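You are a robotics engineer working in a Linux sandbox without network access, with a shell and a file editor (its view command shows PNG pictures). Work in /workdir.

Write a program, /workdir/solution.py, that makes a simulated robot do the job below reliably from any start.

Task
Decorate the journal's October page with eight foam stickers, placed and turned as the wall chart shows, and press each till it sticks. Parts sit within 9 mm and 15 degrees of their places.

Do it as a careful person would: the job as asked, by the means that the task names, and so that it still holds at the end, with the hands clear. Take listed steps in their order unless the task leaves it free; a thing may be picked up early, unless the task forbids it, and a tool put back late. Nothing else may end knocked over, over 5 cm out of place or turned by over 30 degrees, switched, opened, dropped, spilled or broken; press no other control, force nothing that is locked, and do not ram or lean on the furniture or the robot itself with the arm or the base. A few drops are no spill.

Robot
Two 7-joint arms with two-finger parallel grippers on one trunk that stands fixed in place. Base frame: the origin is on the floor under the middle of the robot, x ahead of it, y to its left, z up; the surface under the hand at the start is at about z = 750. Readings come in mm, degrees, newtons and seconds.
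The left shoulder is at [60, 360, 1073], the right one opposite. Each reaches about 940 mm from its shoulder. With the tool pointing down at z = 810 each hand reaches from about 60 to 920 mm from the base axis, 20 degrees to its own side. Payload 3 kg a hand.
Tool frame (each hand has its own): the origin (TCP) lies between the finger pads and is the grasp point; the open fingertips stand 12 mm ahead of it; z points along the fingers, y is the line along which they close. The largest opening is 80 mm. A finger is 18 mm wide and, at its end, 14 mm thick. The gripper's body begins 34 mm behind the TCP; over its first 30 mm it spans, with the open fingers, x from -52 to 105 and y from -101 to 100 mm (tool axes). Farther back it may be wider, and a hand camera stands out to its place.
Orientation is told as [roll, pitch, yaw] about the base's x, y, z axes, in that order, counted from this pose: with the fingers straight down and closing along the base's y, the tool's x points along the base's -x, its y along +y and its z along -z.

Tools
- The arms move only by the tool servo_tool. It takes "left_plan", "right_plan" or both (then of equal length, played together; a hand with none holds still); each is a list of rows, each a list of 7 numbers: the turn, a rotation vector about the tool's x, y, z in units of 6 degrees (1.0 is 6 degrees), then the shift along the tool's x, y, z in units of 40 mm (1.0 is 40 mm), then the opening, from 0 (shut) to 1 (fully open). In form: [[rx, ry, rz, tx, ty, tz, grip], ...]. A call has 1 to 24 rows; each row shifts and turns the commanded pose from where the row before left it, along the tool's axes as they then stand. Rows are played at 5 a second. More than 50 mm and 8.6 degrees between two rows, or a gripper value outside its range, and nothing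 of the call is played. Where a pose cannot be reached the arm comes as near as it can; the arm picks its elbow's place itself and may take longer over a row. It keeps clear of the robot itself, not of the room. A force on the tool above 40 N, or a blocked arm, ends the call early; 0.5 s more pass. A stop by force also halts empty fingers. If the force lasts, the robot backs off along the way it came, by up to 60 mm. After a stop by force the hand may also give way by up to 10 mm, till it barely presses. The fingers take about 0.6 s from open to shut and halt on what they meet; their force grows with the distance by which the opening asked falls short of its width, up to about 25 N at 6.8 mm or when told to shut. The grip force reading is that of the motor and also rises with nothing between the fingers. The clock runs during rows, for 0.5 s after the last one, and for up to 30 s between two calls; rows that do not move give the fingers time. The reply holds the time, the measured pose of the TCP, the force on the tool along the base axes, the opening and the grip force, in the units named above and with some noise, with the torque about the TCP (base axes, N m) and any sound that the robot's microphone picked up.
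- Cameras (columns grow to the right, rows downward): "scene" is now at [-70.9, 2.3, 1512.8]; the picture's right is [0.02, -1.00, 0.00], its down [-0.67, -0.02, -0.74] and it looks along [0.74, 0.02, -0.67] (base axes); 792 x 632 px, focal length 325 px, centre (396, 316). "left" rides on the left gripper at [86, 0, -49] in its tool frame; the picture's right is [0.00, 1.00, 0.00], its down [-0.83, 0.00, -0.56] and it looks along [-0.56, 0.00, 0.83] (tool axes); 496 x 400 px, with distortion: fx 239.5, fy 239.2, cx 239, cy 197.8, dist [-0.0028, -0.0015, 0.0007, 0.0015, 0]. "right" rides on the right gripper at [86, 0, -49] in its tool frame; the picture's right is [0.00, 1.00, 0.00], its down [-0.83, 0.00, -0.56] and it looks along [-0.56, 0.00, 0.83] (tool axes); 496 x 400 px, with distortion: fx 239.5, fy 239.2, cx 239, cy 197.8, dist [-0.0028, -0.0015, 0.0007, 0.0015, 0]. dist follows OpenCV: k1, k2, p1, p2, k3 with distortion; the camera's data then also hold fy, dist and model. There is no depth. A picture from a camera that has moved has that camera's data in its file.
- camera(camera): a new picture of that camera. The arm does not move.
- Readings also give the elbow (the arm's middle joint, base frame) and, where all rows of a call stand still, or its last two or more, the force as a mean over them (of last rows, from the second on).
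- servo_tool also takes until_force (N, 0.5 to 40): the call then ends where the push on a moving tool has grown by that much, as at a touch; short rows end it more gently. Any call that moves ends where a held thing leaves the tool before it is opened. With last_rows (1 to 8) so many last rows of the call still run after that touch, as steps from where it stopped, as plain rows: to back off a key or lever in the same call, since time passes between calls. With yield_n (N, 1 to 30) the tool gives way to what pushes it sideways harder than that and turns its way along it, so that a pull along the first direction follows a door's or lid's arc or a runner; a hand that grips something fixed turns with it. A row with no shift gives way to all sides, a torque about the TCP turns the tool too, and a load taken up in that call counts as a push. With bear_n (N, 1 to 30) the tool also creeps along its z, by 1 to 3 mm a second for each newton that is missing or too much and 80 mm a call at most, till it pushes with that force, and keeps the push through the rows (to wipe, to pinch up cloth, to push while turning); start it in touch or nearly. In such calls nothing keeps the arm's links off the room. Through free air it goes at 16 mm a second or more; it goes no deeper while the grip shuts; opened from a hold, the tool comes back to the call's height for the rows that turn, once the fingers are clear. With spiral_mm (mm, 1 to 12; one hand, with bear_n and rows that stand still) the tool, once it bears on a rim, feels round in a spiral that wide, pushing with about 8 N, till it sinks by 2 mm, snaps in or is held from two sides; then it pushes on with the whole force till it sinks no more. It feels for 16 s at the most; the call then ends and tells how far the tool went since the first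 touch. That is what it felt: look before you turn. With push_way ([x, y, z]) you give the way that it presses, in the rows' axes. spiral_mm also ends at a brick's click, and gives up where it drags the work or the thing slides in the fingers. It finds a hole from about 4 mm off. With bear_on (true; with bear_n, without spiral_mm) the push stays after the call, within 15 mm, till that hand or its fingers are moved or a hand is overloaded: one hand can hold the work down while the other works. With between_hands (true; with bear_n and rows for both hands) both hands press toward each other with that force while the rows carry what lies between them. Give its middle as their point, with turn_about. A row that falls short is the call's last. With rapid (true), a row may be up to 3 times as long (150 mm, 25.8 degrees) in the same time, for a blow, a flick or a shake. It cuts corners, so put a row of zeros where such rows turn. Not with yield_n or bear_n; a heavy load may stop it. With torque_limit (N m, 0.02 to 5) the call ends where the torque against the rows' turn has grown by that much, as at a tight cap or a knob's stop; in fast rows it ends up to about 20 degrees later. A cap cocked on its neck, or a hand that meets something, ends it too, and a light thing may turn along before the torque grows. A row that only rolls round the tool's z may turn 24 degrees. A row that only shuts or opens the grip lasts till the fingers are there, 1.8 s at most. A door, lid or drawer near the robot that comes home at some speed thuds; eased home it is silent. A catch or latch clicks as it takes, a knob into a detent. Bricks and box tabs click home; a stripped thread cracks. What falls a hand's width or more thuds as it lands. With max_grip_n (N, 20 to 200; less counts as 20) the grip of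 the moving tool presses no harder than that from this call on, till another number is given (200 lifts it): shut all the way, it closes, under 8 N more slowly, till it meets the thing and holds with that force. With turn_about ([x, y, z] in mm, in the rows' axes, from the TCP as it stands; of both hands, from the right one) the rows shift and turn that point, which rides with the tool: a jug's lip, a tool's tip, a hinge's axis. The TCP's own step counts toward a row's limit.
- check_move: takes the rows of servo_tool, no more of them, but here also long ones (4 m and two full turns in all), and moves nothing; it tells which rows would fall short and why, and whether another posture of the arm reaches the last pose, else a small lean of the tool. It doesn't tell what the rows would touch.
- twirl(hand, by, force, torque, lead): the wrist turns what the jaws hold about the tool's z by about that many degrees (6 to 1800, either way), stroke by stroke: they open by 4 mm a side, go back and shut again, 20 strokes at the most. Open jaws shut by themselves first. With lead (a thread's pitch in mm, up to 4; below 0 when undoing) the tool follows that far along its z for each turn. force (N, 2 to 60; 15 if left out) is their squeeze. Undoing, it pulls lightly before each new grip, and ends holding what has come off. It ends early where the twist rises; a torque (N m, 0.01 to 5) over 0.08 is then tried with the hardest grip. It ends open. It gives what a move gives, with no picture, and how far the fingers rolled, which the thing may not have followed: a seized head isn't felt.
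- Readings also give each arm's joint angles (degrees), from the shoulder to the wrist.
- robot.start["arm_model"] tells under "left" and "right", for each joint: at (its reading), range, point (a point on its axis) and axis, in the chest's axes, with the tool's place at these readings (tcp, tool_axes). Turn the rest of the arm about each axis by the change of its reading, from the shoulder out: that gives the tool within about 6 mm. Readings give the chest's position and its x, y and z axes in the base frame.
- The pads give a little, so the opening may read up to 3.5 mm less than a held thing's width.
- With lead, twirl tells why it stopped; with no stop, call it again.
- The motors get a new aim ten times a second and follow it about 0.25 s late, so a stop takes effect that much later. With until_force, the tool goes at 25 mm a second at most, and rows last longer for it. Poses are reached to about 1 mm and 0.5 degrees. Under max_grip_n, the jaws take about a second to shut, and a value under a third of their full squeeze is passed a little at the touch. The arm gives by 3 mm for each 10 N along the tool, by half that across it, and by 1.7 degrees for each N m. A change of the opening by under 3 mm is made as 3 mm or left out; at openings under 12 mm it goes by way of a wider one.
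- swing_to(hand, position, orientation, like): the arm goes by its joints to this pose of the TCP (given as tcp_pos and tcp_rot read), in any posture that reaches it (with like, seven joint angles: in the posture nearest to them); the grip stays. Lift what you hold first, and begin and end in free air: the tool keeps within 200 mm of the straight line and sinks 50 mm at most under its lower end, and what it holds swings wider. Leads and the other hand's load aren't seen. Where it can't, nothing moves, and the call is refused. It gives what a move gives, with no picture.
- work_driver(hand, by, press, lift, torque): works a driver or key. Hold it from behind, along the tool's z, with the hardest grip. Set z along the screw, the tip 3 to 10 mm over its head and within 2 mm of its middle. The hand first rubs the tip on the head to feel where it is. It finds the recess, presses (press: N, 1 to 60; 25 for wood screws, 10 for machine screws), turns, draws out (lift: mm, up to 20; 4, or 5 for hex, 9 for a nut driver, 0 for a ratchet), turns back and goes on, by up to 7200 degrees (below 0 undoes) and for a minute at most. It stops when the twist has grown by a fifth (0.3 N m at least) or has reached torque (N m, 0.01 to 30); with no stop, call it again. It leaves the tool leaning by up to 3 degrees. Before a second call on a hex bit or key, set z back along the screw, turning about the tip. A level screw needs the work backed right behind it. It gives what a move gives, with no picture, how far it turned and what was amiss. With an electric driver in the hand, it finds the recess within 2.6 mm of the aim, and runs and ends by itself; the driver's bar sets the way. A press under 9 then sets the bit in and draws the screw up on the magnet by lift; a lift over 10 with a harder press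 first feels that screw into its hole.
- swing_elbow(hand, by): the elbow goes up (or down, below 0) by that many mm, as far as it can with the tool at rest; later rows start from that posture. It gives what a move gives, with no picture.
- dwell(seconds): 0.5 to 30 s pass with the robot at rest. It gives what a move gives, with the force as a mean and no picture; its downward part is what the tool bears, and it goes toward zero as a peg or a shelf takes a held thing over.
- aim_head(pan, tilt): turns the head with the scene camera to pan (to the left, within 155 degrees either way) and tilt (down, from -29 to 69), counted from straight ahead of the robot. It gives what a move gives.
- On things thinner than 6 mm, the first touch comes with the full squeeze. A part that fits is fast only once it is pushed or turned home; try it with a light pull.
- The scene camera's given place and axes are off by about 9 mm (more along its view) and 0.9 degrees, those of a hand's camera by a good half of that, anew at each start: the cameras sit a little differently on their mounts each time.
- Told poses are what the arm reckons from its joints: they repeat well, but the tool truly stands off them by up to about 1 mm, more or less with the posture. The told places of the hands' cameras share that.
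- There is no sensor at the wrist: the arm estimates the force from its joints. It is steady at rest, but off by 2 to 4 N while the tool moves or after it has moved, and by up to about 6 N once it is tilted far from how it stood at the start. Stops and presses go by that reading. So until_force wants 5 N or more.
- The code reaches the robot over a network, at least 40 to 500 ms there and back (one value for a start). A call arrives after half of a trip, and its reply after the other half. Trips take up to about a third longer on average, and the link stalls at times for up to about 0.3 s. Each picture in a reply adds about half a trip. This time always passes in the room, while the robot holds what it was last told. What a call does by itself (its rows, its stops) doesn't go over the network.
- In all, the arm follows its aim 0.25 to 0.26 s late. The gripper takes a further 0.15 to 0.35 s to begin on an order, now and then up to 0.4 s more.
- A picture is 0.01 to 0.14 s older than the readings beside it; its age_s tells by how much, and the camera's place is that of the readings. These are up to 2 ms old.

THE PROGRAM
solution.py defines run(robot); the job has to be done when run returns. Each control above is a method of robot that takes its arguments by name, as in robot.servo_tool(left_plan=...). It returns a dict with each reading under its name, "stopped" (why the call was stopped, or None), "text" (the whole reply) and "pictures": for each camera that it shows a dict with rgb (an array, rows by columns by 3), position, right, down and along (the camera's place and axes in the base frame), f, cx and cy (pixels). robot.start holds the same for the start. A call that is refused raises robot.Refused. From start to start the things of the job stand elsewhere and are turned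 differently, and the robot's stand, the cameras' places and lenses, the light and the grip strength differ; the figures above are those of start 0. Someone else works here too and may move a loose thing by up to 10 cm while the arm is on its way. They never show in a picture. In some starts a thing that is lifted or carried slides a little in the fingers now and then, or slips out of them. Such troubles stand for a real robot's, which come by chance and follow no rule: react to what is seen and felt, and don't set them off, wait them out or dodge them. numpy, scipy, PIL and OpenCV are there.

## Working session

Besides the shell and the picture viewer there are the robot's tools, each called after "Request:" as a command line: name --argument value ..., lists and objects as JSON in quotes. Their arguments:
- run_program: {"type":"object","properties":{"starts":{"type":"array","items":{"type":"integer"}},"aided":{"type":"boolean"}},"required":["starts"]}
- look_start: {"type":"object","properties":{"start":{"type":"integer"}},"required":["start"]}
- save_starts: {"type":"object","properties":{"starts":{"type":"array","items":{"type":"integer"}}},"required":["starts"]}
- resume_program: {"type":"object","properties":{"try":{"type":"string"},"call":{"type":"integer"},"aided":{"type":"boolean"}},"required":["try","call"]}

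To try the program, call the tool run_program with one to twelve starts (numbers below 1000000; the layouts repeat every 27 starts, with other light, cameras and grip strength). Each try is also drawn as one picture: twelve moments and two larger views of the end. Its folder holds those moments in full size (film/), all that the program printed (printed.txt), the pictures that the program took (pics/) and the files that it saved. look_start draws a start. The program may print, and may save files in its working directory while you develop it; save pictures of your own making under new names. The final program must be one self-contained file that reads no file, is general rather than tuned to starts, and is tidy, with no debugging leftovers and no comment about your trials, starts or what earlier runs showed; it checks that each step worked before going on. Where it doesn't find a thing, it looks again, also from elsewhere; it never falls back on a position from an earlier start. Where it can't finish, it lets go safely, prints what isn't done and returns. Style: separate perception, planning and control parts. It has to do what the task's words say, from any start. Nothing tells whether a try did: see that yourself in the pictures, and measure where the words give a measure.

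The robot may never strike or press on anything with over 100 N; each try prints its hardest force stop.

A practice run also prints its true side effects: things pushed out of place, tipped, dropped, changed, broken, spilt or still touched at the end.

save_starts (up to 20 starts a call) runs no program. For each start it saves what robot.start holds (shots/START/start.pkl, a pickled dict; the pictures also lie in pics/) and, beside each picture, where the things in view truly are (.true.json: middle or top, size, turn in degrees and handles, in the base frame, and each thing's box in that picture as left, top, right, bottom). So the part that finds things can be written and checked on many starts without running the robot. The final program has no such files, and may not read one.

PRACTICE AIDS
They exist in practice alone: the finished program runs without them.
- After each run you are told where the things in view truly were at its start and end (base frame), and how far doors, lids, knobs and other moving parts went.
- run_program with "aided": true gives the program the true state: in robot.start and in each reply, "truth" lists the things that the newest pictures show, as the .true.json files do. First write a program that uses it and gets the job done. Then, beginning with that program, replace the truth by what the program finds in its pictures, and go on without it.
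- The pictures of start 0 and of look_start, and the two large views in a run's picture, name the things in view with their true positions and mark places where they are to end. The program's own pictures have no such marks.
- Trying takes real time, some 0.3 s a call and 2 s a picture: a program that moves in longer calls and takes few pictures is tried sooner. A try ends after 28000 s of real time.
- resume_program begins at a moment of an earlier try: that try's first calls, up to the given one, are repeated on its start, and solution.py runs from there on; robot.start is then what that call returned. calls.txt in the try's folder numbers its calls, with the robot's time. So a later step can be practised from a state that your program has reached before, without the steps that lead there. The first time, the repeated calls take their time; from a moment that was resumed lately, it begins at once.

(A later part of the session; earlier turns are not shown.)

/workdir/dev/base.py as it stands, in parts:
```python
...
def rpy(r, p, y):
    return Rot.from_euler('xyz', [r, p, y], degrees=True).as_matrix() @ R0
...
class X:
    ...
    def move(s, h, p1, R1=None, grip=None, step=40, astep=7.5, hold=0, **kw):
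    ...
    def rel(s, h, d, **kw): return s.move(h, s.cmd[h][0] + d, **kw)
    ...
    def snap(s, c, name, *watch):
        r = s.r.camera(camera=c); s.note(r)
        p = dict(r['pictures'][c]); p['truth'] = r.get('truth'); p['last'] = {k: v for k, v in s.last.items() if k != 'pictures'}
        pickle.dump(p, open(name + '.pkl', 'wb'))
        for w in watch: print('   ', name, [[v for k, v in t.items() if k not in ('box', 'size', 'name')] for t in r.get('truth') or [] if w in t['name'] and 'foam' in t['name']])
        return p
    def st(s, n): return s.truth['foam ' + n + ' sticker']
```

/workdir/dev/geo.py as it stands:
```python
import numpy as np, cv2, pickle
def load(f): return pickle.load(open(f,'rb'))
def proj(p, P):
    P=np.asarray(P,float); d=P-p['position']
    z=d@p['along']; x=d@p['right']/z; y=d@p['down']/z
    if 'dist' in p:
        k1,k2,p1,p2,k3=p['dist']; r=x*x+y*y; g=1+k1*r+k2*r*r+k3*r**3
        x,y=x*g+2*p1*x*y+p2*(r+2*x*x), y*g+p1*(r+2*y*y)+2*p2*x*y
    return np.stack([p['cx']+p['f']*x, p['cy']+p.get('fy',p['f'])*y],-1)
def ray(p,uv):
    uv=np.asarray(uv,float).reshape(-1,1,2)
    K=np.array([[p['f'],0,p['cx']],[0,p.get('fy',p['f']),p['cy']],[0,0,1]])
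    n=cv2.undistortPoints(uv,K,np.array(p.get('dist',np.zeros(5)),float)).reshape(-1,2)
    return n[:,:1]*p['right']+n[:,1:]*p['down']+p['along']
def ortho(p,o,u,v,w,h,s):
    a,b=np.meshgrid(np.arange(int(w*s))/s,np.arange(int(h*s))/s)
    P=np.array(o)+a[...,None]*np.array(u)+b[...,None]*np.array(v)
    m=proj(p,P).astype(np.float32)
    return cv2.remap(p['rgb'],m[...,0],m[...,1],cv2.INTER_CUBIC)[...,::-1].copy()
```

Request:
run_program --starts '[0]' --aided true

```text
start 0: the program ran to its end; ended at 128 s after 121 calls; force stops 0; side effects: none; picture: runs/008_start0/film.png
truly, at the start (base frame, mm): foam ice cream sticker middle [848.0, -97.0, 780.0], turned -99.0 degrees; foam donut sticker middle [730.0, -22.0, 780.0], turned -99.0 degrees; foam ice lolly sticker middle [789.0, -31.0, 780.0], turned -99.0 degrees; foam macaron sticker middle [856.0, -41.0, 780.0], turned -99.0 degrees; foam cupcake sticker middle [713.0, -133.0, 780.0], turned -99.0 degrees; foam cheesecake sticker middle [781.0, -86.0, 780.0], turned -99.0 degrees; foam chocolate cake sticker middle [772.0, -142.0, 780.0], turned -99.0 degrees; foam strawberry sticker middle [721.0, -78.0, 780.0], turned -99.0 degrees; thermal printer design dial middle [629.0, -252.0, 807.0], turned to -0.0 degrees (shut -45.0, open 45.0); print key middle [627.0, -280.0, 802.0], slid to -0.0 (shut 0.0, open 2.0); thermal printer power switch middle [625.0, -299.0, 805.0], slid to 0.0 (shut 0.0, open 10.0); thermal printer lid middle [699.0, -280.0, 805.0], turned to -0.0 degrees (shut 0.0, open 105.0); thermal printer middle [642.0, -280.0, 778.0], turned -90.0 degrees; magenta gel pen cap middle [658.0, 103.0, 885.0], turned 67.0 degrees; pink highlighter cap middle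 [675.0, 135.0, 866.0], turned 77.0 degrees; grey fineliner cap middle [704.0, 147.0, 879.0], turned 170.0 degrees
truly, at the end (base frame, mm): foam ice cream sticker middle [848.0, -97.0, 780.0], turned -98.0 degrees; foam donut sticker middle [729.0, -23.0, 780.0], turned -98.0 degrees; foam ice lolly sticker middle [789.0, -32.0, 780.0], turned -98.0 degrees; foam macaron sticker middle [856.0, -42.0, 780.0], turned -98.0 degrees; foam cupcake sticker middle [712.0, -135.0, 780.0], turned -89.0 degrees; foam cheesecake sticker middle [781.0, -87.0, 780.0], turned -98.0 degrees; foam chocolate cake sticker middle [772.0, -143.0, 780.0], turned -101.0 degrees; foam strawberry sticker middle [723.0, -79.0, 780.0], turned -107.0 degrees; foam tart sticker middle [840.0, -153.0, 780.0], turned -98.0 degrees; sticker rack middle [784.0, -88.0, 764.0], turned -98.0 degrees; thermal printer lid middle [699.0, -280.0, 805.0], turned to -0.0 degrees (shut 0.0, open 105.0); thermal printer design dial middle [629.0, -252.0, 807.0], turned to -0.0 degrees (shut -45.0, open 45.0); thermal printer middle [642.0, -280.0, 778.0], turned -90.0 degrees; pink brush pen middle [894.0, -300.0, 758.0], turned -3.0 degrees; orange brush pen middle [909.0, -305.0, 758.0], turned 179.0 degrees; blue fineliner cap middle [693.0, 68.0, 879.0], turned 82.0 degrees
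truly, parts that move: thermal printer design dial turns from -45 (shut) to 45 (open) degrees: -0 at the start, -0 to -0 on the way, -0 at the end; print key slides from 0 (shut) to 2 (open) mm: -0 at the start, -0 to -0 on the way, -0 at the end; thermal printer power switch slides from 0 (shut) to 10 (open) mm: 0 at the start, 0 to 0 on the way, 0 at the end; thermal printer lid turns from 0 (shut) to 105 (open) degrees: -0 at the start, -0 to -0 on the way, -0 at the end; sticker pack end flap turns from 0 (shut) to 178 (open) degrees: -0 at the start, -0 to -0 on the way, -0 at the end; sticker sheet fold turns from 0 (shut) to 70 (open) degrees: -0 at the start, -0 to -0 on the way, -0 at the end
 rows 1 [(18.2, 19.2, 21.9, 'STOP'), (18.9, 21.1, 3.4, ''), (19.7, 21.1, 3.3, ''), (20.5, 21.1, 3.5, '')]
strawberry ask 18 rows 1 [(23.0, 19.9, 5.6, ''), (23.8, 19.8, 6.0, ''), (24.5, 19.8, 6.0, ''), (25.3, 19.8, 5.8, '')]
strawberry ask 20 rows 5 [(28.4, 20.3, 8.0, ''), (28.9, 16.9, 16.6, 'STOP'), (30.4, 20.7, 3.8, ''), (31.2, 20.7, 4.1, '')]
strawberry ask 19 rows 8 [(34.7, 19.4, 9.5, ''), (35.3, 17.5, 21.6, 'STOP'), (36.0, 16.3, 19.8, ''), (36.8, 16.3, 18.9, '')]
strawberry ask 16 rows 8 [(41.3, 18.6, 9.0, ''), (42.0, 18.6, 9.3, ''), (42.8, 18.6, 8.4, ''), (43.5, 18.6, 8.5, '')]
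    strawberry [[[723.0, -79.0, 780.0], -107.0, 0, [778.0, 782.0]]]
cupcake ask 24 rows 1 [(50.4, 24.1, 1.2, ''), (51.1, 24.1, 1.6, ''), (52.0, 24.1, 1.6, ''), (52.7, 24.1, 2.3, '')]
cupcake ask 23 rows 1 [(56.0, 23.2, 1.6, ''), (56.7, 23.4, 2.0, ''), (57.5, 23.2, 1.7, ''), (58.2, 23.2, 2.0, '')]
cupcake ask 22 rows 1 [(60.6, 22.0, 8.5, ''), (61.0, 18.2, 14.2, 'STOP'), (62.5, 22.8, 2.6, ''), (63.2, 22.8, 1.8, '')]
cupcake ask 20 rows 1 [(65.8, 21.5, 4.1, ''), (66.5, 21.5, 4.1, ''), (67.3, 21.5, 3.8, ''), (68.0, 21.5, 3.8, '')]
cupcake ask 22 rows 5 [(71.1, 22.0, 3.5, ''), (71.7, 22.0, 3.6, 'STOP'), (72.4, 22.0, 3.4, ''), (73.2, 22.0, 3.3, '')]
cupcake ask 21 rows 8 [(76.7, 22.2, 3.1, ''), (77.5, 22.2, 2.9, ''), (78.2, 22.2, 2.6, ''), (79.0, 22.2, 3.4, '')]
cupcake ask 18 rows 8 [(82.3, 19.6, 7.7, ''), (83.1, 19.8, 7.5, ''), (83.8, 19.8, 8.2, ''), (84.6, 19.8, 8.1, '')]
    cupcake [[[712.0, -135.0, 780.0], -89.0, 0, [778.0, 782.0]]]
chocolate cake ask 29 rows 1 [(91.3, 29.4, 1.4, ''), (92.0, 29.3, 1.9, ''), (92.8, 29.3, 1.5, ''), (93.6, 29.3, 1.4, '')]
chocolate cake ask 28 rows 1 [(96.3, 28.5, 1.9, ''), (97.2, 28.5, 2.7, ''), (98.0, 28.5, 2.4, ''), (98.7, 28.5, 2.8, '')]
chocolate cake ask 27 rows 1 [(101.7, 23.4, 14.7, 'STOP'), (102.4, 27.9, 3.1, ''), (103.2, 28.1, 2.9, ''), (104.0, 28.1, 2.9, '')]
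chocolate cake ask 25 rows 1 [(107.1, 26.4, 5.3, ''), (107.9, 26.4, 6.4, ''), (108.7, 26.4, 5.8, ''), (109.4, 26.4, 6.1, '')]
chocolate cake ask 27 rows 5 [(112.3, 26.8, 22.8, ''), (112.8, 23.2, 14.8, 'STOP'), (113.5, 28.1, 3.2, ''), (114.3, 28.1, 2.8, '')]
chocolate cake ask 26 rows 8 [(117.6, 26.4, 9.6, ''), (118.1, 23.0, 16.0, 'STOP'), (118.9, 27.6, 3.8, ''), (119.6, 27.6, 3.8, '')]
chocolate cake ask 23 rows 8 [(123.0, 25.1, 8.5, ''), (123.7, 25.1, 8.8, ''), (124.5, 25.1, 8.7, ''), (125.3, 25.1, 8.5, '')]
    chocolate cake [[[772.0, -143.0, 780.0], -101.0, 0, [778.0, 782.0]]]
```

```bash
cd /workdir && cat $(ls -d runs/* | tail -1)/printed.txt | cut -c1-200 | head -12
```

```text
strawberry ask 22 rows 1 [(7.6, 21.3, 12.5, ''), (8.9, 22.8, 1.5, ''), (9.5, 22.2, 1.3, 'STOP'), (10.7, 22.4, 1.3, '')]
strawberry ask 21 rows 1 [(13.1, 21.5, 3.8, ''), (13.8, 21.3, 3.0, ''), (14.6, 21.3, 3.0, ''), (15.3, 21.3, 2.5, '')]
strawberry ask 20 rows 1 [(18.2, 19.2, 21.9, 'STOP'), (18.9, 21.1, 3.4, ''), (19.7, 21.1, 3.3, ''), (20.5, 21.1, 3.5, '')]
strawberry ask 18 rows 1 [(23.0, 19.9, 5.6, ''), (23.8, 19.8, 6.0, ''), (24.5, 19.8, 6.0, ''), (25.3, 19.8, 5.8, '')]
strawberry ask 20 rows 5 [(28.4, 20.3, 8.0, ''), (28.9, 16.9, 16.6, 'STOP'), (30.4, 20.7, 3.8, ''), (31.2, 20.7, 4.1, '')]
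strawberry ask 19 rows 8 [(34.7, 19.4, 9.5, ''), (35.3, 17.5, 21.6, 'STOP'), (36.0, 16.3, 19.8, ''), (36.8, 16.3, 18.9, '')]
strawberry ask 16 rows 8 [(41.3, 18.6, 9.0, ''), (42.0, 18.6, 9.3, ''), (42.8, 18.6, 8.4, ''), (43.5, 18.6, 8.5, '')]
    strawberry [[[723.0, -79.0, 780.0], -107.0, 0, [778.0, 782.0]]]
cupcake ask 24 rows 1 [(50.4, 24.1, 1.2, ''), (51.1, 24.1, 1.6, ''), (52.0, 24.1, 1.6, ''), (52.7, 24.1, 2.3, '')]
cupcake ask 23 rows 1 [(56.0, 23.2, 1.6, ''), (56.7, 23.4, 2.0, ''), (57.5, 23.2, 1.7, ''), (58.2, 23.2, 2.0, '')]
cupcake ask 22 rows 1 [(60.6, 22.0, 8.5, ''), (61.0, 18.2, 14.2, 'STOP'), (62.5, 22.8, 2.6, ''), (63.2, 22.8, 1.8, '')]
cupcake ask 20 rows 1 [(65.8, 21.5, 4.1, ''), (66.5, 21.5, 4.1, ''), (67.3, 21.5, 3.8, ''), (68.0, 21.5, 3.8, '')]
```

```bash
cd /workdir && cat > dev/e5.py <<'EOF'
def run(robot):
    x = X(robot); h = 'right'
    x.quiet = True
    x.move('left', [450, 330, 1000], rpy(0, 0, 0))
    x.move('right', [440, -100, 1000], rpy(0, 0, 0), grip=0.4)
    x.move('left', [440, 100, 1080], rpy(0, -56, -90), hold=2); x.snap('left', 'hand1')
    x.move('right', [440, -100, 1000], rpy(0, 0, 90), hold=2); x.snap('left', 'hand2')
    x.move('right', [440, -100, 1000], rpy(0, 0, 175), hold=2); x.snap('left', 'hand3')
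    x.move('left', [450, 400, 1000], rpy(0, 0, 0))
    x.quiet = False
    x.move(h, [440, -200, 850], rpy(0, 0, 90), grip=0.4)
    x.move(h, [440, -200, 850], rpy(0, 0, 0))
    for yaw, tilts in [(0, [0, -10, -20, -30, -38, -45]), (180, [0, 15, 30, 45, 55, 62])]:
        if yaw: x.move(h, [440, -200, 850], rpy(0, 0, 0)); x.move(h, [440, -200, 850], rpy(0, 0, 90))
        for a in tilts:
            x.quiet = True
            x.move(h, [560, -330, 800], rpy(0, a, yaw), hold=3) if False else None
            x.move(h, [450, -230, 815 if abs(a) > 32 else 772], rpy(0, a, yaw), hold=3)
            x.rel(h, [0, 0, -60], step=2.5, until_force=6)
            L = x.last
            print(yaw, a, L[h + '_tcp_pos'], L[h + '_tcp_rot'], L[h + '_wrist_force'], L[h + '_torque'], L[h + '_joint angles'], bool(L['stopped']), L.get("right joints allow a turn about the tool's z of"))
            x.move(h, [450, -230, 830])
EOF
cat dev/base.py dev/e5.py > solution.py
```

```text
(no output)
```

Request:
run_program --starts '[0]' --aided true

```text
start 0: the program ran to its end; ended at 106 s after 49 calls; force stops 1, the hardest at 40 N; side effects: none; picture: runs/009_start0/film.png
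truly, at the start (base frame, mm): foam ice cream sticker middle [848.0, -97.0, 780.0], turned -99.0 degrees; foam donut sticker middle [730.0, -22.0, 780.0], turned -99.0 degrees; foam ice lolly sticker middle [789.0, -31.0, 780.0], turned -99.0 degrees; foam macaron sticker middle [856.0, -41.0, 780.0], turned -99.0 degrees; foam cupcake sticker middle [713.0, -133.0, 780.0], turned -99.0 degrees; foam cheesecake sticker middle [781.0, -86.0, 780.0], turned -99.0 degrees; foam chocolate cake sticker middle [772.0, -142.0, 780.0], turned -99.0 degrees; foam strawberry sticker middle [721.0, -78.0, 780.0], turned -99.0 degrees; thermal printer design dial middle [629.0, -252.0, 807.0], turned to -0.0 degrees (shut -45.0, open 45.0); print key middle [627.0, -280.0, 802.0], slid to -0.0 (shut 0.0, open 2.0); thermal printer power switch middle [625.0, -299.0, 805.0], slid to 0.0 (shut 0.0, open 10.0); thermal printer lid middle [699.0, -280.0, 805.0], turned to -0.0 degrees (shut 0.0, open 105.0); thermal printer middle [642.0, -280.0, 778.0], turned -90.0 degrees; magenta gel pen cap middle [658.0, 103.0, 885.0], turned 67.0 degrees; pink highlighter cap middle [675.0, 135.0, 866.0], turned 77.0 degrees; grey fineliner cap middle [704.0, 147.0, 879.0], turned 170.0 degrees
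truly, at the end (base frame, mm): foam ice cream sticker middle [848.0, -97.0, 780.0], turned -99.0 degrees; foam donut sticker middle [730.0, -22.0, 780.0], turned -99.0 degrees; foam ice lolly sticker middle [789.0, -31.0, 780.0], turned -99.0 degrees; foam macaron sticker middle [856.0, -41.0, 780.0], turned -99.0 degrees; foam cupcake sticker middle [713.0, -133.0, 780.0], turned -99.0 degrees; foam cheesecake sticker middle [781.0, -86.0, 780.0], turned -99.0 degrees; foam chocolate cake sticker middle [772.0, -142.0, 780.0], turned -99.0 degrees; foam strawberry sticker middle [721.0, -78.0, 780.0], turned -99.0 degrees; striped planet sticker middle [521.0, 329.0, 766.0], turned -90.0 degrees; gold tassel middle [503.0, 495.0, 751.0], turned -70.0 degrees; macaron sticker middle [563.0, 479.0, 761.0], turned -91.0 degrees; thermal printer design dial middle [629.0, -252.0, 807.0], turned to -0.0 degrees (shut -45.0, open 45.0); tracker page fold middle [606.0, 381.0, 763.0], turned to 0.8 degrees (shut 0.0, open 60.0); sticker book cover middle [570.0, 495.0, 757.0], turned to -0.0 degrees (shut 0.0, open 175.0); tracker page fold middle [606.0, 341.0, 766.0], turned to -0.6 degrees (shut 0.0, open 60.0); tracker page fold middle [606.0, 422.0, 759.0], turned to 0.9 degrees (shut 0.0, open 60.0)
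truly, parts that move: thermal printer design dial turns from -45 (shut) to 45 (open) degrees: -0 at the start, -0 to -0 on the way, -0 at the end; print key slides from 0 (shut) to 2 (open) mm: -0 at the start, -0 to -0 on the way, -0 at the end; thermal printer power switch slides from 0 (shut) to 10 (open) mm: 0 at the start, 0 to 0 on the way, 0 at the end; thermal printer lid turns from 0 (shut) to 105 (open) degrees: -0 at the start, -0 to -0 on the way, -0 at the end; tracker page fold turns from 0 (shut) to 60 (open) degrees: -0.6 at the start, -0.6 to -0.6 on the way, -0.6 at the end; tracker page fold turns from 0 (shut) to 60 (open) degrees: 0 at the start, 0 to 0 on the way, 0 at the end; tracker page turns from 0 (shut) to 124 (open) degrees: -0.3 at the start, -0.3 to -0.3 on the way, -0.3 at the end; tracker page fold turns from 0 (shut) to 60 (open) degrees: 0.8 at the start, 0.8 to 0.8 on the way, 0.8 at the end
r [ 440 -200  850] -> 20.5 [440.1, -200.5, 850.6] F [-1.6, -0.4, 0.9] w 32.1 0.2  
r [ 440 -200  850] -> 23.4 [440.0, -200.2, 850.0] F [-1.0, 0.6, 0.6] w 32.1 0.0  
0 0 [449.7, -229.8, 762.4] [0.1, -0.1, -0.1] [-1.2, 0.6, 1.3] [0.14, 0.01, -0.16] [21.7, 20.9, -2.0, 151.4, 5.7, 7.6, 14.2] True [150.0, -280.0]
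0 -10 [450.6, -230.2, 763.7] [-0.1, -9.8, 0.3] [0.1, 0.0, 2.3] [0.23, 0.18, 0.1] [29.8, 22.5, -10.1, 155.8, -3.0, -7.2, 23.4] True [160.0, -290.0]
0 -20 [450.1, -230.2, 764.4] [0.1, -19.9, 0.1] [-1.2, 1.4, 0.9] [0.07, -0.05, -0.01] [44.0, 27.8, -21.9, 159.0, -4.0, -23.2, 29.8] True [150.0, -290.0]
0 -30 [450.2, -228.9, 781.5] [-0.1, -28.0, -0.1] [-2.4, 0.0, 1.5] [0.04, -0.1, -0.21] [52.2, 29.6, -25.8, 161.8, 4.0, -33.0, 28.4] False [100.0, -250.0]
0 -38 [454.6, -227.5, 836.4] [-1.1, -34.9, 0.2] [-1.0, 1.9, 1.7] [-0.28, 0.16, -0.09] [78.2, 27.1, -50.7, 166.3, -0.1, -33.0, 36.5] False [90.0, -240.0]
0 -45 [456.1, -227.2, 890.6] [-1.1, -41.9, 0.0] [-0.2, 1.7, 1.2] [0.0, 0.11, -0.05] [103.3, 29.4, -75.9, 170.3, -5.3, -33.2, 44.3] False [90.0, -250.0]
180 0 [453.6, -227.9, 847.6] [1.0, -3.3, 179.1] [-0.6, -1.3, 1.0] [0.61, 0.1, 0.02] [139.6, -10.3, -124.3, 150.8, -18.4, 28.1, -147.5] False [270.0, -90.0]
180 15 [455.0, -228.1, 847.4] [1.0, 11.9, 179.5] [-0.3, 1.1, 0.2] [0.0, -0.09, -0.06] [79.9, 9.1, -55.4, 159.4, 14.3, 5.3, -168.0] False [330.0, -60.0]
180 30 [456.4, -228.6, 847.9] [1.1, 26.9, 179.6] [1.3, 0.5, 1.3] [-0.11, 0.28, 0.08] [79.2, 16.1, -53.6, 165.2, 3.3, -18.2, -153.3] False [330.0, -120.0]
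180 45 [458.7, -227.1, 889.0] [1.4, 41.5, 180.0] [1.3, 0.7, 2.2] [-0.03, 0.4, 0.09] [98.8, 23.9, -68.7, 169.7, 6.4, -32.4, -147.3] False [270.0, -80.0]
180 55 [445.8, -235.0, 913.6] [4.6, 47.2, -179.9] [-1.0, 1.7, 2.3] [0.07, 0.2, -0.32] [116.5, 38.3, -85.6, 173.7, -6.3, -32.7, -127.1] False [270.0, -90.0]
180 62 [454.0, -231.8, 960.9] [5.5, 53.9, -178.8] [-0.1, 1.9, 1.6] [0.05, 0.32, 0.1] [126.7, 27.4, -88.0, 173.6, 25.1, -33.7, -156.0] False [270.0, -50.0]
```

```bash
cd /workdir && R=runs/009_start0; cat $R/calls.txt | tr '\n' ';' | cut -c1-1500; python3 - <<'EOF'
import sys; sys.path.insert(0,'/workdir/dev')
from geo import *
from scipy.spatial.transform import Rotation as Rot
R='/workdir/runs/009_start0/'
ims=[]
for n in ('hand1','hand2','hand3'):
    p=load(R+n+'.pkl'); t=np.array(p['last']['right_tcp_pos']); print(t,p['last']['right_tcp_rot'],p['position'],p['last']['left_tcp_rot'])
    im=ortho(p,t+[140,0,260],[-1,0,0],[0,0,-1],280,290,2.2)
    im=np.clip(im*1.5,0,255).astype(np.uint8)
    for k in range(-140,141,20): cv2.line(im,(int((140-k)*2.2),0),(int((140-k)*2.2),1000),(0,255,0) if k==0 else (0,120,0),1); cv2.putText(im,str(k),(int((140-k)*2.2)+1,632),0,0.35,(0,255,255),1)
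    for k in range(-20,261,20): cv2.line(im,(0,int((260-k)*2.2)),(1000,int((260-k)*2.2)),(0,255,0) if k==0 else (0,120,0),1); cv2.putText(im,str(k),(0,int((260-k)*2.2)),0,0.35,(0,255,255),1)
    ims.append(im)
cv2.imwrite('/workdir/view/a.png',np.hstack(ims))
EOF
```

```text
1 1.6 s servo_tool;2 3.3 s servo_tool;3 7.1 s servo_tool;4 7.2 s camera;5 10.6 s servo_tool;6 10.7 s camera;7 14.1 s servo_tool;8 14.1 s camera;9 17.5 s servo_tool;10 20.5 s servo_tool;11 23.4 s servo_tool;12 25.2 s servo_tool;13 27.0 s servo_tool;14 28.0 s servo_tool;15 29.6 s servo_tool;16 31.1 s servo_tool;17 32.1 s servo_tool;18 33.7 s servo_tool;19 35.2 s servo_tool;20 36.2 s servo_tool;21 37.1 s servo_tool;22 38.3 s servo_tool;23 39.9 s servo_tool;24 41.5 s servo_tool;25 46.9 s servo_tool;26 48.0 s servo_tool;27 49.5 s servo_tool;28 50.9 s servo_tool;29 51.9 s servo_tool;30 54.2 s servo_tool;31 57.1 s servo_tool;32 60.7 s servo_tool;33 66.1 s servo_tool;34 67.2 s servo_tool;35 68.8 s servo_tool;36 74.1 s servo_tool;37 76.0 s servo_tool;38 77.6 s servo_tool;39 83.0 s servo_tool;40 84.6 s servo_tool;41 86.3 s servo_tool;42 91.7 s servo_tool;43 92.8 s servo_tool;44 94.5 s servo_tool;45 99.6 s servo_tool;46 100.6 s servo_tool;47 102.9 s servo_tool;48 104.6 s servo_tool;49 105.6 s servo_tool;
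[ 440.1 -100.  1000.5] [0.1, 0.1, -0.1] [ 440.1  189.4 1037.5] [0.1, -55.9, -89.9]
[ 440.  -100.  1000.7] [0.0, 0.0, 89.9] [ 440.1  189.4 1037.4] [0.0, -55.9, -89.8]
[ 440.3  -99.8 1000.9] [0.0, 0.1, 174.9] [ 440.1  189.4 1037.4] [0.0, -55.9, -89.8]
```

View /workdir/view/a.png

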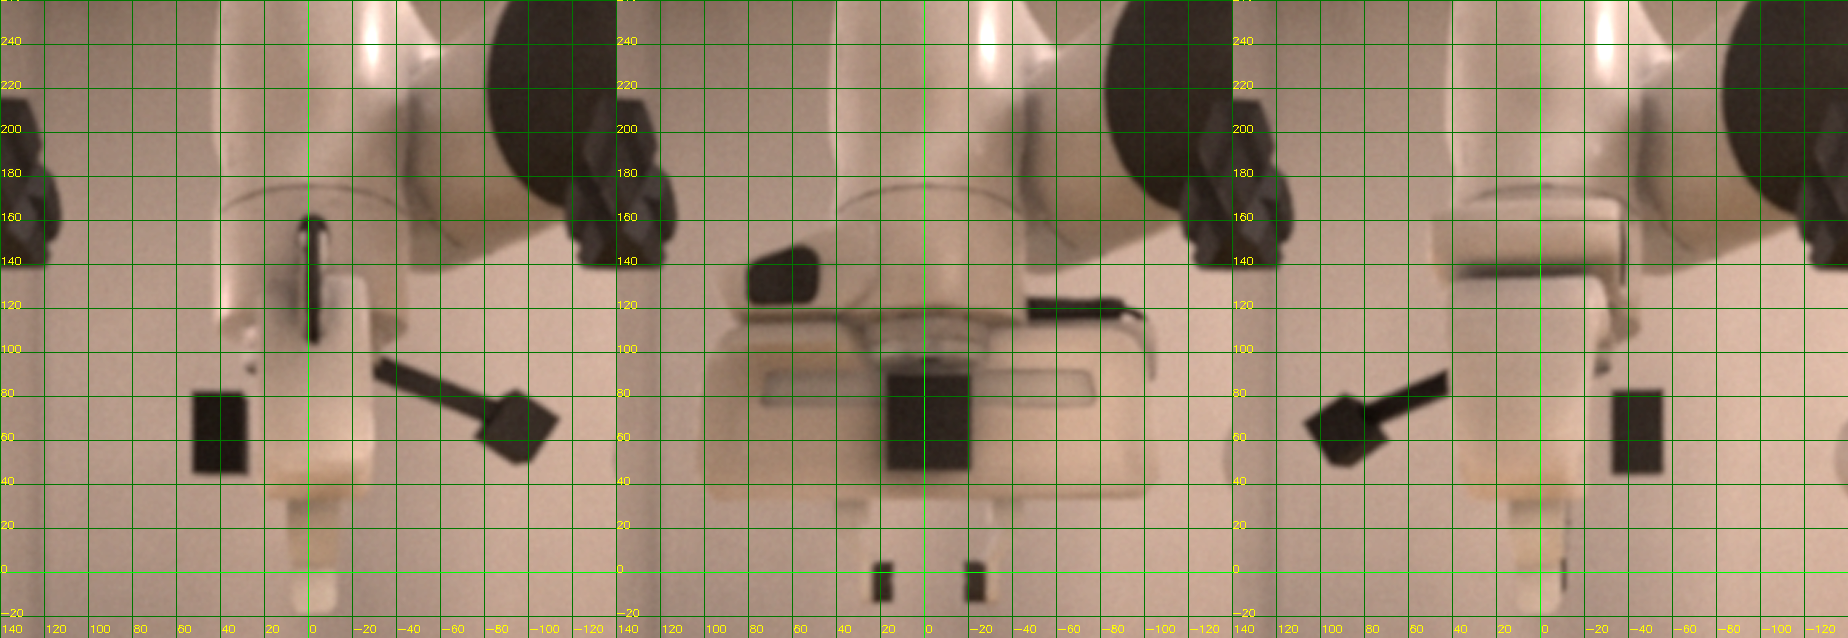

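```bash
cd /workdir && cat > dev/e6.py <<'EOF'
def run(robot):
    x = X(robot); x.quiet = True
    c = np.array(x.st('cheesecake')['centre']); yaw = x.st('cheesecake')['yaw'] + 90
    caps = [t for n, t in x.truth.items() if n == 'pink highlighter cap'][0]['centre']
    dx, dy = caps[0] - 675, caps[1] - 135
    x.move('right', [520, -200, 1050], rpy(0, 0, 0), hold=1)
    x.move('left', [500, 250, 1050], rpy(0, 10, 0), hold=1)
    x.snap('left', 'surveyL'); x.snap('right', 'surveyR'); x.snap('scene', 'scene')
    x.move('left', [700, 250, 1080], rpy(0, -50, 0), hold=1); x.snap('left', 'chartA')
    x.move('left', [780, 130, 1080], rpy(0, -50, 0), hold=1); x.snap('left', 'chartB')
    x.move('left', [900 + dx, 255 + dy, 1105], rpy(0, -56, 0), hold=1); x.snap('left', 'chartC')
    x.rel('left', [0, 0, 0], grip=0, hold=1); x.snap('left', 'shutL')
    x.move('left', [700, 250 + dy, 1080], rpy(0, -30, 0), grip=1)
    x.move('left', [600 + dx, 270 + dy, 960], rpy(0, 0, 0))
    x.move('left', [580 + dx, 260 + dy, 850], rpy(0, 0, 0), hold=1); x.snap('left', 'pageL')
    x.move('left', [580, 260 + dy, 1000]); x.move('left', [480, 400, 1000])
    h = 'right'
    x.move(h, [c[0] - 10, c[1] - 20, 950], rpy(0, 5, 0), hold=1); x.snap(h, 'rackA')
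    x.move(h, [c[0] - 10, c[1] - 40, 880], rpy(0, 0, 0), hold=1); x.snap(h, 'rackB')
    t = np.array(x.st('chocolate cake')['centre'])
    x.move(h, [t[0], t[1], 815], rpy(0, 0, yaw), grip=0.5, hold=1); x.snap(h, 'hoverA')
    x.move(h, [t[0] - 40, t[1], 950], rpy(0, 0, yaw))
    x.move(h, [t[0] - 40, t[1], 950], rpy(0, 0, 90))
    t = np.array(x.st('ice cream')['centre'])
    x.move(h, [t[0] - 10, t[1], 950], rpy(0, 22, 180 + yaw))
    x.move(h, [t[0] - 5, t[1], 880], hold=1); x.snap(h, 'rackC')
    x.move(h, [t[0] - 5, t[1], 815], grip=0.62, hold=1); x.snap(h, 'hoverB')
    x.rel(h, [0, 0, 0], grip=0, hold=1); x.snap(h, 'shutR')
EOF
cat dev/base.py dev/e6.py > solution.py
```

```text
(no output)
```

Request:
run_program --starts '[0,2,3,6,8,9,10,14,19,21,24,28]' --aided true

```text
start 0: the program ran to its end; ended at 36 s after 34 calls; force stops 0; side effects: none; picture: runs/010_start0/film.png
truly, at the start (base frame, mm): foam ice cream sticker middle [848.0, -97.0, 780.0], turned -99.0 degrees; foam donut sticker middle [730.0, -22.0, 780.0], turned -99.0 degrees; foam ice lolly sticker middle [789.0, -31.0, 780.0], turned -99.0 degrees; foam macaron sticker middle [856.0, -41.0, 780.0], turned -99.0 degrees; foam cupcake sticker middle [713.0, -133.0, 780.0], turned -99.0 degrees; foam cheesecake sticker middle [781.0, -86.0, 780.0], turned -99.0 degrees; foam chocolate cake sticker middle [772.0, -142.0, 780.0], turned -99.0 degrees; foam strawberry sticker middle [721.0, -78.0, 780.0], turned -99.0 degrees; thermal printer design dial middle [629.0, -252.0, 807.0], turned to -0.0 degrees (shut -45.0, open 45.0); print key middle [627.0, -280.0, 802.0], slid to -0.0 (shut 0.0, open 2.0); thermal printer power switch middle [625.0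, -299.0, 805.0], slid to 0.0 (shut 0.0, open 10.0); thermal printer lid middle [699.0, -280.0, 805.0], turned to -0.0 degrees (shut 0.0, open 105.0); thermal printer middle [642.0, -280.0, 778.0], turned -90.0 degrees; magenta gel pen cap middle [658.0, 103.0, 885.0], turned 67.0 degrees; pink highlighter cap middle [675.0, 135.0, 866.0], turned 77.0 degrees; grey fineliner cap middle [704.0, 147.0, 879.0], turned 170.0 degrees
truly, at the end (base frame, mm): foam ice cream sticker middle [848.0, -97.0, 780.0], turned -99.0 degrees; foam donut sticker middle [730.0, -22.0, 780.0], turned -99.0 degrees; foam ice lolly sticker middle [789.0, -31.0, 780.0], turned -99.0 degrees; foam macaron sticker middle [856.0, -41.0, 780.0], turned -99.0 degrees; foam cupcake sticker middle [713.0, -133.0, 780.0], turned -99.0 degrees; foam cheesecake sticker middle [781.0, -86.0, 780.0], turned -99.0 degrees; foam chocolate cake sticker middle [772.0, -142.0, 780.0], turned -99.0 degrees; foam strawberry sticker middle [721.0, -78.0, 780.0], turned -99.0 degrees; foam tart sticker middle [840.0, -152.0, 780.0], turned -99.0 degrees; sticker rack middle [785.0, -87.0, 764.0], turned -99.0 degrees; sticky notes middle [970.0, 40.0, 755.0], turned -78.0 degrees; pink brush pen middle [894.0, -300.0, 758.0], turned -3.0 degrees; orange brush pen middle [909.0, -305.0, 758.0], turned 179.0 degrees; lilac highlighter cap middle [724.0, 85.0, 866.0], turned 78.0 degrees; lilac highlighter middle [718.0, 89.0, 818.0], turned 78.0 degrees; blue fineliner middle [694.0, 77.0, 824.0], turned 82.0 degrees
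truly, parts that move: thermal printer design dial turns from -45 (shut) to 45 (open) degrees: -0 at the start, -0 to -0 on the way, -0 at the end; print key slides from 0 (shut) to 2 (open) mm: -0 at the start, -0 to -0 on the way, -0 at the end; thermal printer power switch slides from 0 (shut) to 10 (open) mm: 0 at the start, 0 to 0 on the way, 0 at the end; thermal printer lid turns from 0 (shut) to 105 (open) degrees: -0 at the start, -0 to -0 on the way, -0 at the end; tracker page fold turns from 0 (shut) to 60 (open) degrees: 0 at the start, 0 to 0 on the way, 0 at the end; tracker page turns from 0 (shut) to 124 (open) degrees: -0.3 at the start, -0.3 to -0.3 on the way, -0.3 at the end; tracker page fold turns from 0 (shut) to 60 (open) degrees: -0.6 at the start, -0.6 to -0.6 on the way, -0.6 at the end; october page turns from 0 (shut) to 178 (open) degrees: -0 at the start, -0 to -0 on the way, -0 at the end

start 2: the program ran to its end; ended at 43 s after 34 calls; force stops 0; side effects: none; picture: runs/010_start2/film.png
truly, at the start (base frame, mm): foam ice cream sticker middle [832.0, -176.0, 780.0], turned -91.0 degrees; foam donut sticker middle [705.0, -117.0, 780.0], turned -91.0 degrees; foam ice lolly sticker middle [765.0, -118.0, 780.0], turned -91.0 degrees; foam macaron sticker middle [833.0, -120.0, 780.0], turned -91.0 degrees; foam cupcake sticker middle [702.0, -228.0, 780.0], turned -91.0 degrees; foam cheesecake sticker middle [763.0, -174.0, 780.0], turned -91.0 degrees; foam chocolate cake sticker middle [762.0, -230.0, 780.0], turned -91.0 degrees; foam strawberry sticker middle [703.0, -172.0, 780.0], turned -91.0 degrees; grey fineliner cap middle [704.0, 47.0, 879.0], turned 170.0 degrees; magenta gel pen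 cap middle [658.0, 3.0, 885.0], turned 67.0 degrees; pink highlighter cap middle [675.0, 35.0, 866.0], turned 77.0 degrees; mint highlighter cap middle [728.0, 25.0, 866.0], turned 119.0 degrees; black fineliner cap middle [669.0, -21.0, 879.0], turned 64.0 degrees; blue fineliner cap middle [693.0, -32.0, 879.0], turned 82.0 degrees; lilac highlighter cap middle [724.0, -15.0, 866.0], turned 78.0 degrees; thermal printer design dial middle [629.0, -352.0, 807.0], turned to -0.0 degrees (shut -45.0, open 45.0)
truly, at the end (base frame, mm): foam ice cream sticker middle [832.0, -176.0, 780.0], turned -91.0 degrees; foam donut sticker middle [705.0, -117.0, 780.0], turned -91.0 degrees; foam ice lolly sticker middle [765.0, -118.0, 780.0], turned -91.0 degrees; foam macaron sticker middle [833.0, -120.0, 780.0], turned -91.0 degrees; foam cupcake sticker middle [702.0, -228.0, 780.0], turned -91.0 degrees; foam cheesecake sticker middle [763.0, -174.0, 780.0], turned -91.0 degrees; foam chocolate cake sticker middle [762.0, -230.0, 780.0], turned -91.0 degrees; foam strawberry sticker middle [703.0, -172.0, 780.0], turned -91.0 degrees; foam tart sticker middle [830.0, -231.0, 780.0], turned -91.0 degrees; sticker rack middle [767.0, -174.0, 764.0], turned -91.0 degrees; sticky notes middle [970.0, -60.0, 755.0], turned -78.0 degrees; lilac highlighter cap middle [724.0, -15.0, 866.0], turned 78.0 degrees; lilac highlighter middle [718.0, -10.0, 818.0], turned 78.0 degrees; black fineliner middle [676.0, -14.0, 824.0], turned 64.0 degrees; mint highlighter middle [721.0, 20.0, 818.0], turned 119.0 degrees; log pen pot middle [698.0, -2.0, 782.0], turned -90.0 degrees
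truly, parts that move: thermal printer design dial turns from -45 (shut) to 45 (open) degrees: -0 at the start, -0 to -0 on the way, -0 at the end; tracker page fold turns from 0 (shut) to 60 (open) degrees: -0.6 at the start, -0.6 to -0.6 on the way, -0.6 at the end; tracker page fold turns from 0 (shut) to 60 (open) degrees: 0 at the start, 0 to 0 on the way, 0 at the end; tracker page fold turns from 0 (shut) to 60 (open) degrees: -0.6 at the start, -0.6 to 0 on the way, 0 at the end; tracker page turns from 0 (shut) to 124 (open) degrees: -0.3 at the start, -0.3 to -0.3 on the way, -0.3 at the end; october page turns from 0 (shut) to 178 (open) degrees: -0 at the start, -0 to -0 on the way, -0 at the end; blank page turns from 0 (shut) to 178 (open) degrees: -0 at the start, -0 to -0 on the way, -0 at the end; journal cover turns from 179 (shut) to 0 (open) degrees: -0 at the start, -0 to -0 on the way, -0 at the end

start 3: the program ran to its end; ended at 37 s after 34 calls; force stops 0; side effects: none; picture: runs/010_start3/film.png
truly, at the start (base frame, mm): foam ice cream sticker middle [881.0, -170.0, 780.0], turned -90.0 degrees; foam donut sticker middle [752.0, -114.0, 780.0], turned -90.0 degrees; foam ice lolly sticker middle [812.0, -114.0, 780.0], turned -90.0 degrees; foam macaron sticker middle [880.0, -114.0, 780.0], turned -90.0 degrees; foam cupcake sticker middle [753.0, -226.0, 780.0], turned -90.0 degrees; foam cheesecake sticker middle [813.0, -170.0, 780.0], turned -90.0 degrees; foam chocolate cake sticker middle [813.0, -226.0, 780.0], turned -90.0 degrees; foam strawberry sticker middle [753.0, -170.0, 780.0], turned -90.0 degrees; grey fineliner cap middle [704.0, 47.0, 879.0], turned 170.0 degrees; pink highlighter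 cap middle [675.0, 35.0, 866.0], turned 77.0 degrees; tracker page fold middle [606.0, 217.0, 764.0], turned to 0.0 degrees (shut 0.0, open 60.0); tracker page fold middle [606.0, 241.0, 766.0], turned to -0.6 degrees (shut 0.0, open 60.0); tracker page middle [606.0, 205.0, 761.0], turned to -0.3 degrees (shut 0.0, open 124.0); magenta gel pen cap middle [658.0, 3.0, 885.0], turned 67.0 degrees; tracker page fold middle [606.0, 281.0, 763.0], turned to 0.8 degrees (shut 0.0, open 60.0); mint highlighter cap middle [728.0, 25.0, 866.0], turned 119.0 degrees
truly, at the end (base frame, mm): foam ice cream sticker middle [881.0, -170.0, 780.0], turned -90.0 degrees; foam donut sticker middle [752.0, -114.0, 780.0], turned -90.0 degrees; foam ice lolly sticker middle [812.0, -114.0, 780.0], turned -90.0 degrees; foam macaron sticker middle [880.0, -114.0, 780.0], turned -90.0 degrees; foam cupcake sticker middle [753.0, -226.0, 780.0], turned -90.0 degrees; foam cheesecake sticker middle [813.0, -170.0, 780.0], turned -90.0 degrees; foam chocolate cake sticker middle [813.0, -226.0, 780.0], turned -90.0 degrees; foam strawberry sticker middle [753.0, -170.0, 780.0], turned -90.0 degrees; foam tart sticker middle [881.0, -226.0, 780.0], turned -90.0 degrees; sticker rack middle [817.0, -170.0, 764.0], turned -90.0 degrees; sticky notes middle [970.0, -60.0, 755.0], turned -78.0 degrees; pink brush pen middle [844.0, -370.0, 758.0], turned -16.0 degrees; orange brush pen middle [857.0, -379.0, 758.0], turned 166.0 degrees; green brush pen middle [903.0, -386.0, 758.0], turned -17.0 degrees; lilac highlighter cap middle [724.0, -15.0, 866.0], turned 78.0 degrees; lilac highlighter middle [718.0, -10.0, 818.0], turned 78.0 degrees
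truly, parts that move: tracker page fold turns from 0 (shut) to 60 (open) degrees: 0 at the start, 0 to 0 on the way, 0 at the end; tracker page fold turns from 0 (shut) to 60 (open) degrees: -0.6 at the start, -0.6 to -0.6 on the way, -0.6 at the end; tracker page turns from 0 (shut) to 124 (open) degrees: -0.3 at the start, -0.3 to -0.3 on the way, -0.3 at the end; tracker page fold turns from 0 (shut) to 60 (open) degrees: 0.8 at the start, 0.8 to 0.8 on the way, 0.8 at the end; tracker page fold turns from 0 (shut) to 60 (open) degrees: -0.6 at the start, -0.6 to 0 on the way, 0 at the end; thermal printer design dial turns from -45 (shut) to 45 (open) degrees: -0 at the start, -0 to -0 on the way, -0 at the end; print key slides from 0 (shut) to 2 (open) mm: -0 at the start, -0 to -0 on the way, -0 at the end; october page turns from 0 (shut) to 178 (open) degrees: -0 at the start, -0 to -0 on the way, -0 at the end

start 6: the program ran to its end; ended at 39 s after 34 calls; force stops 0; side effects: none; picture: runs/010_start6/film.png
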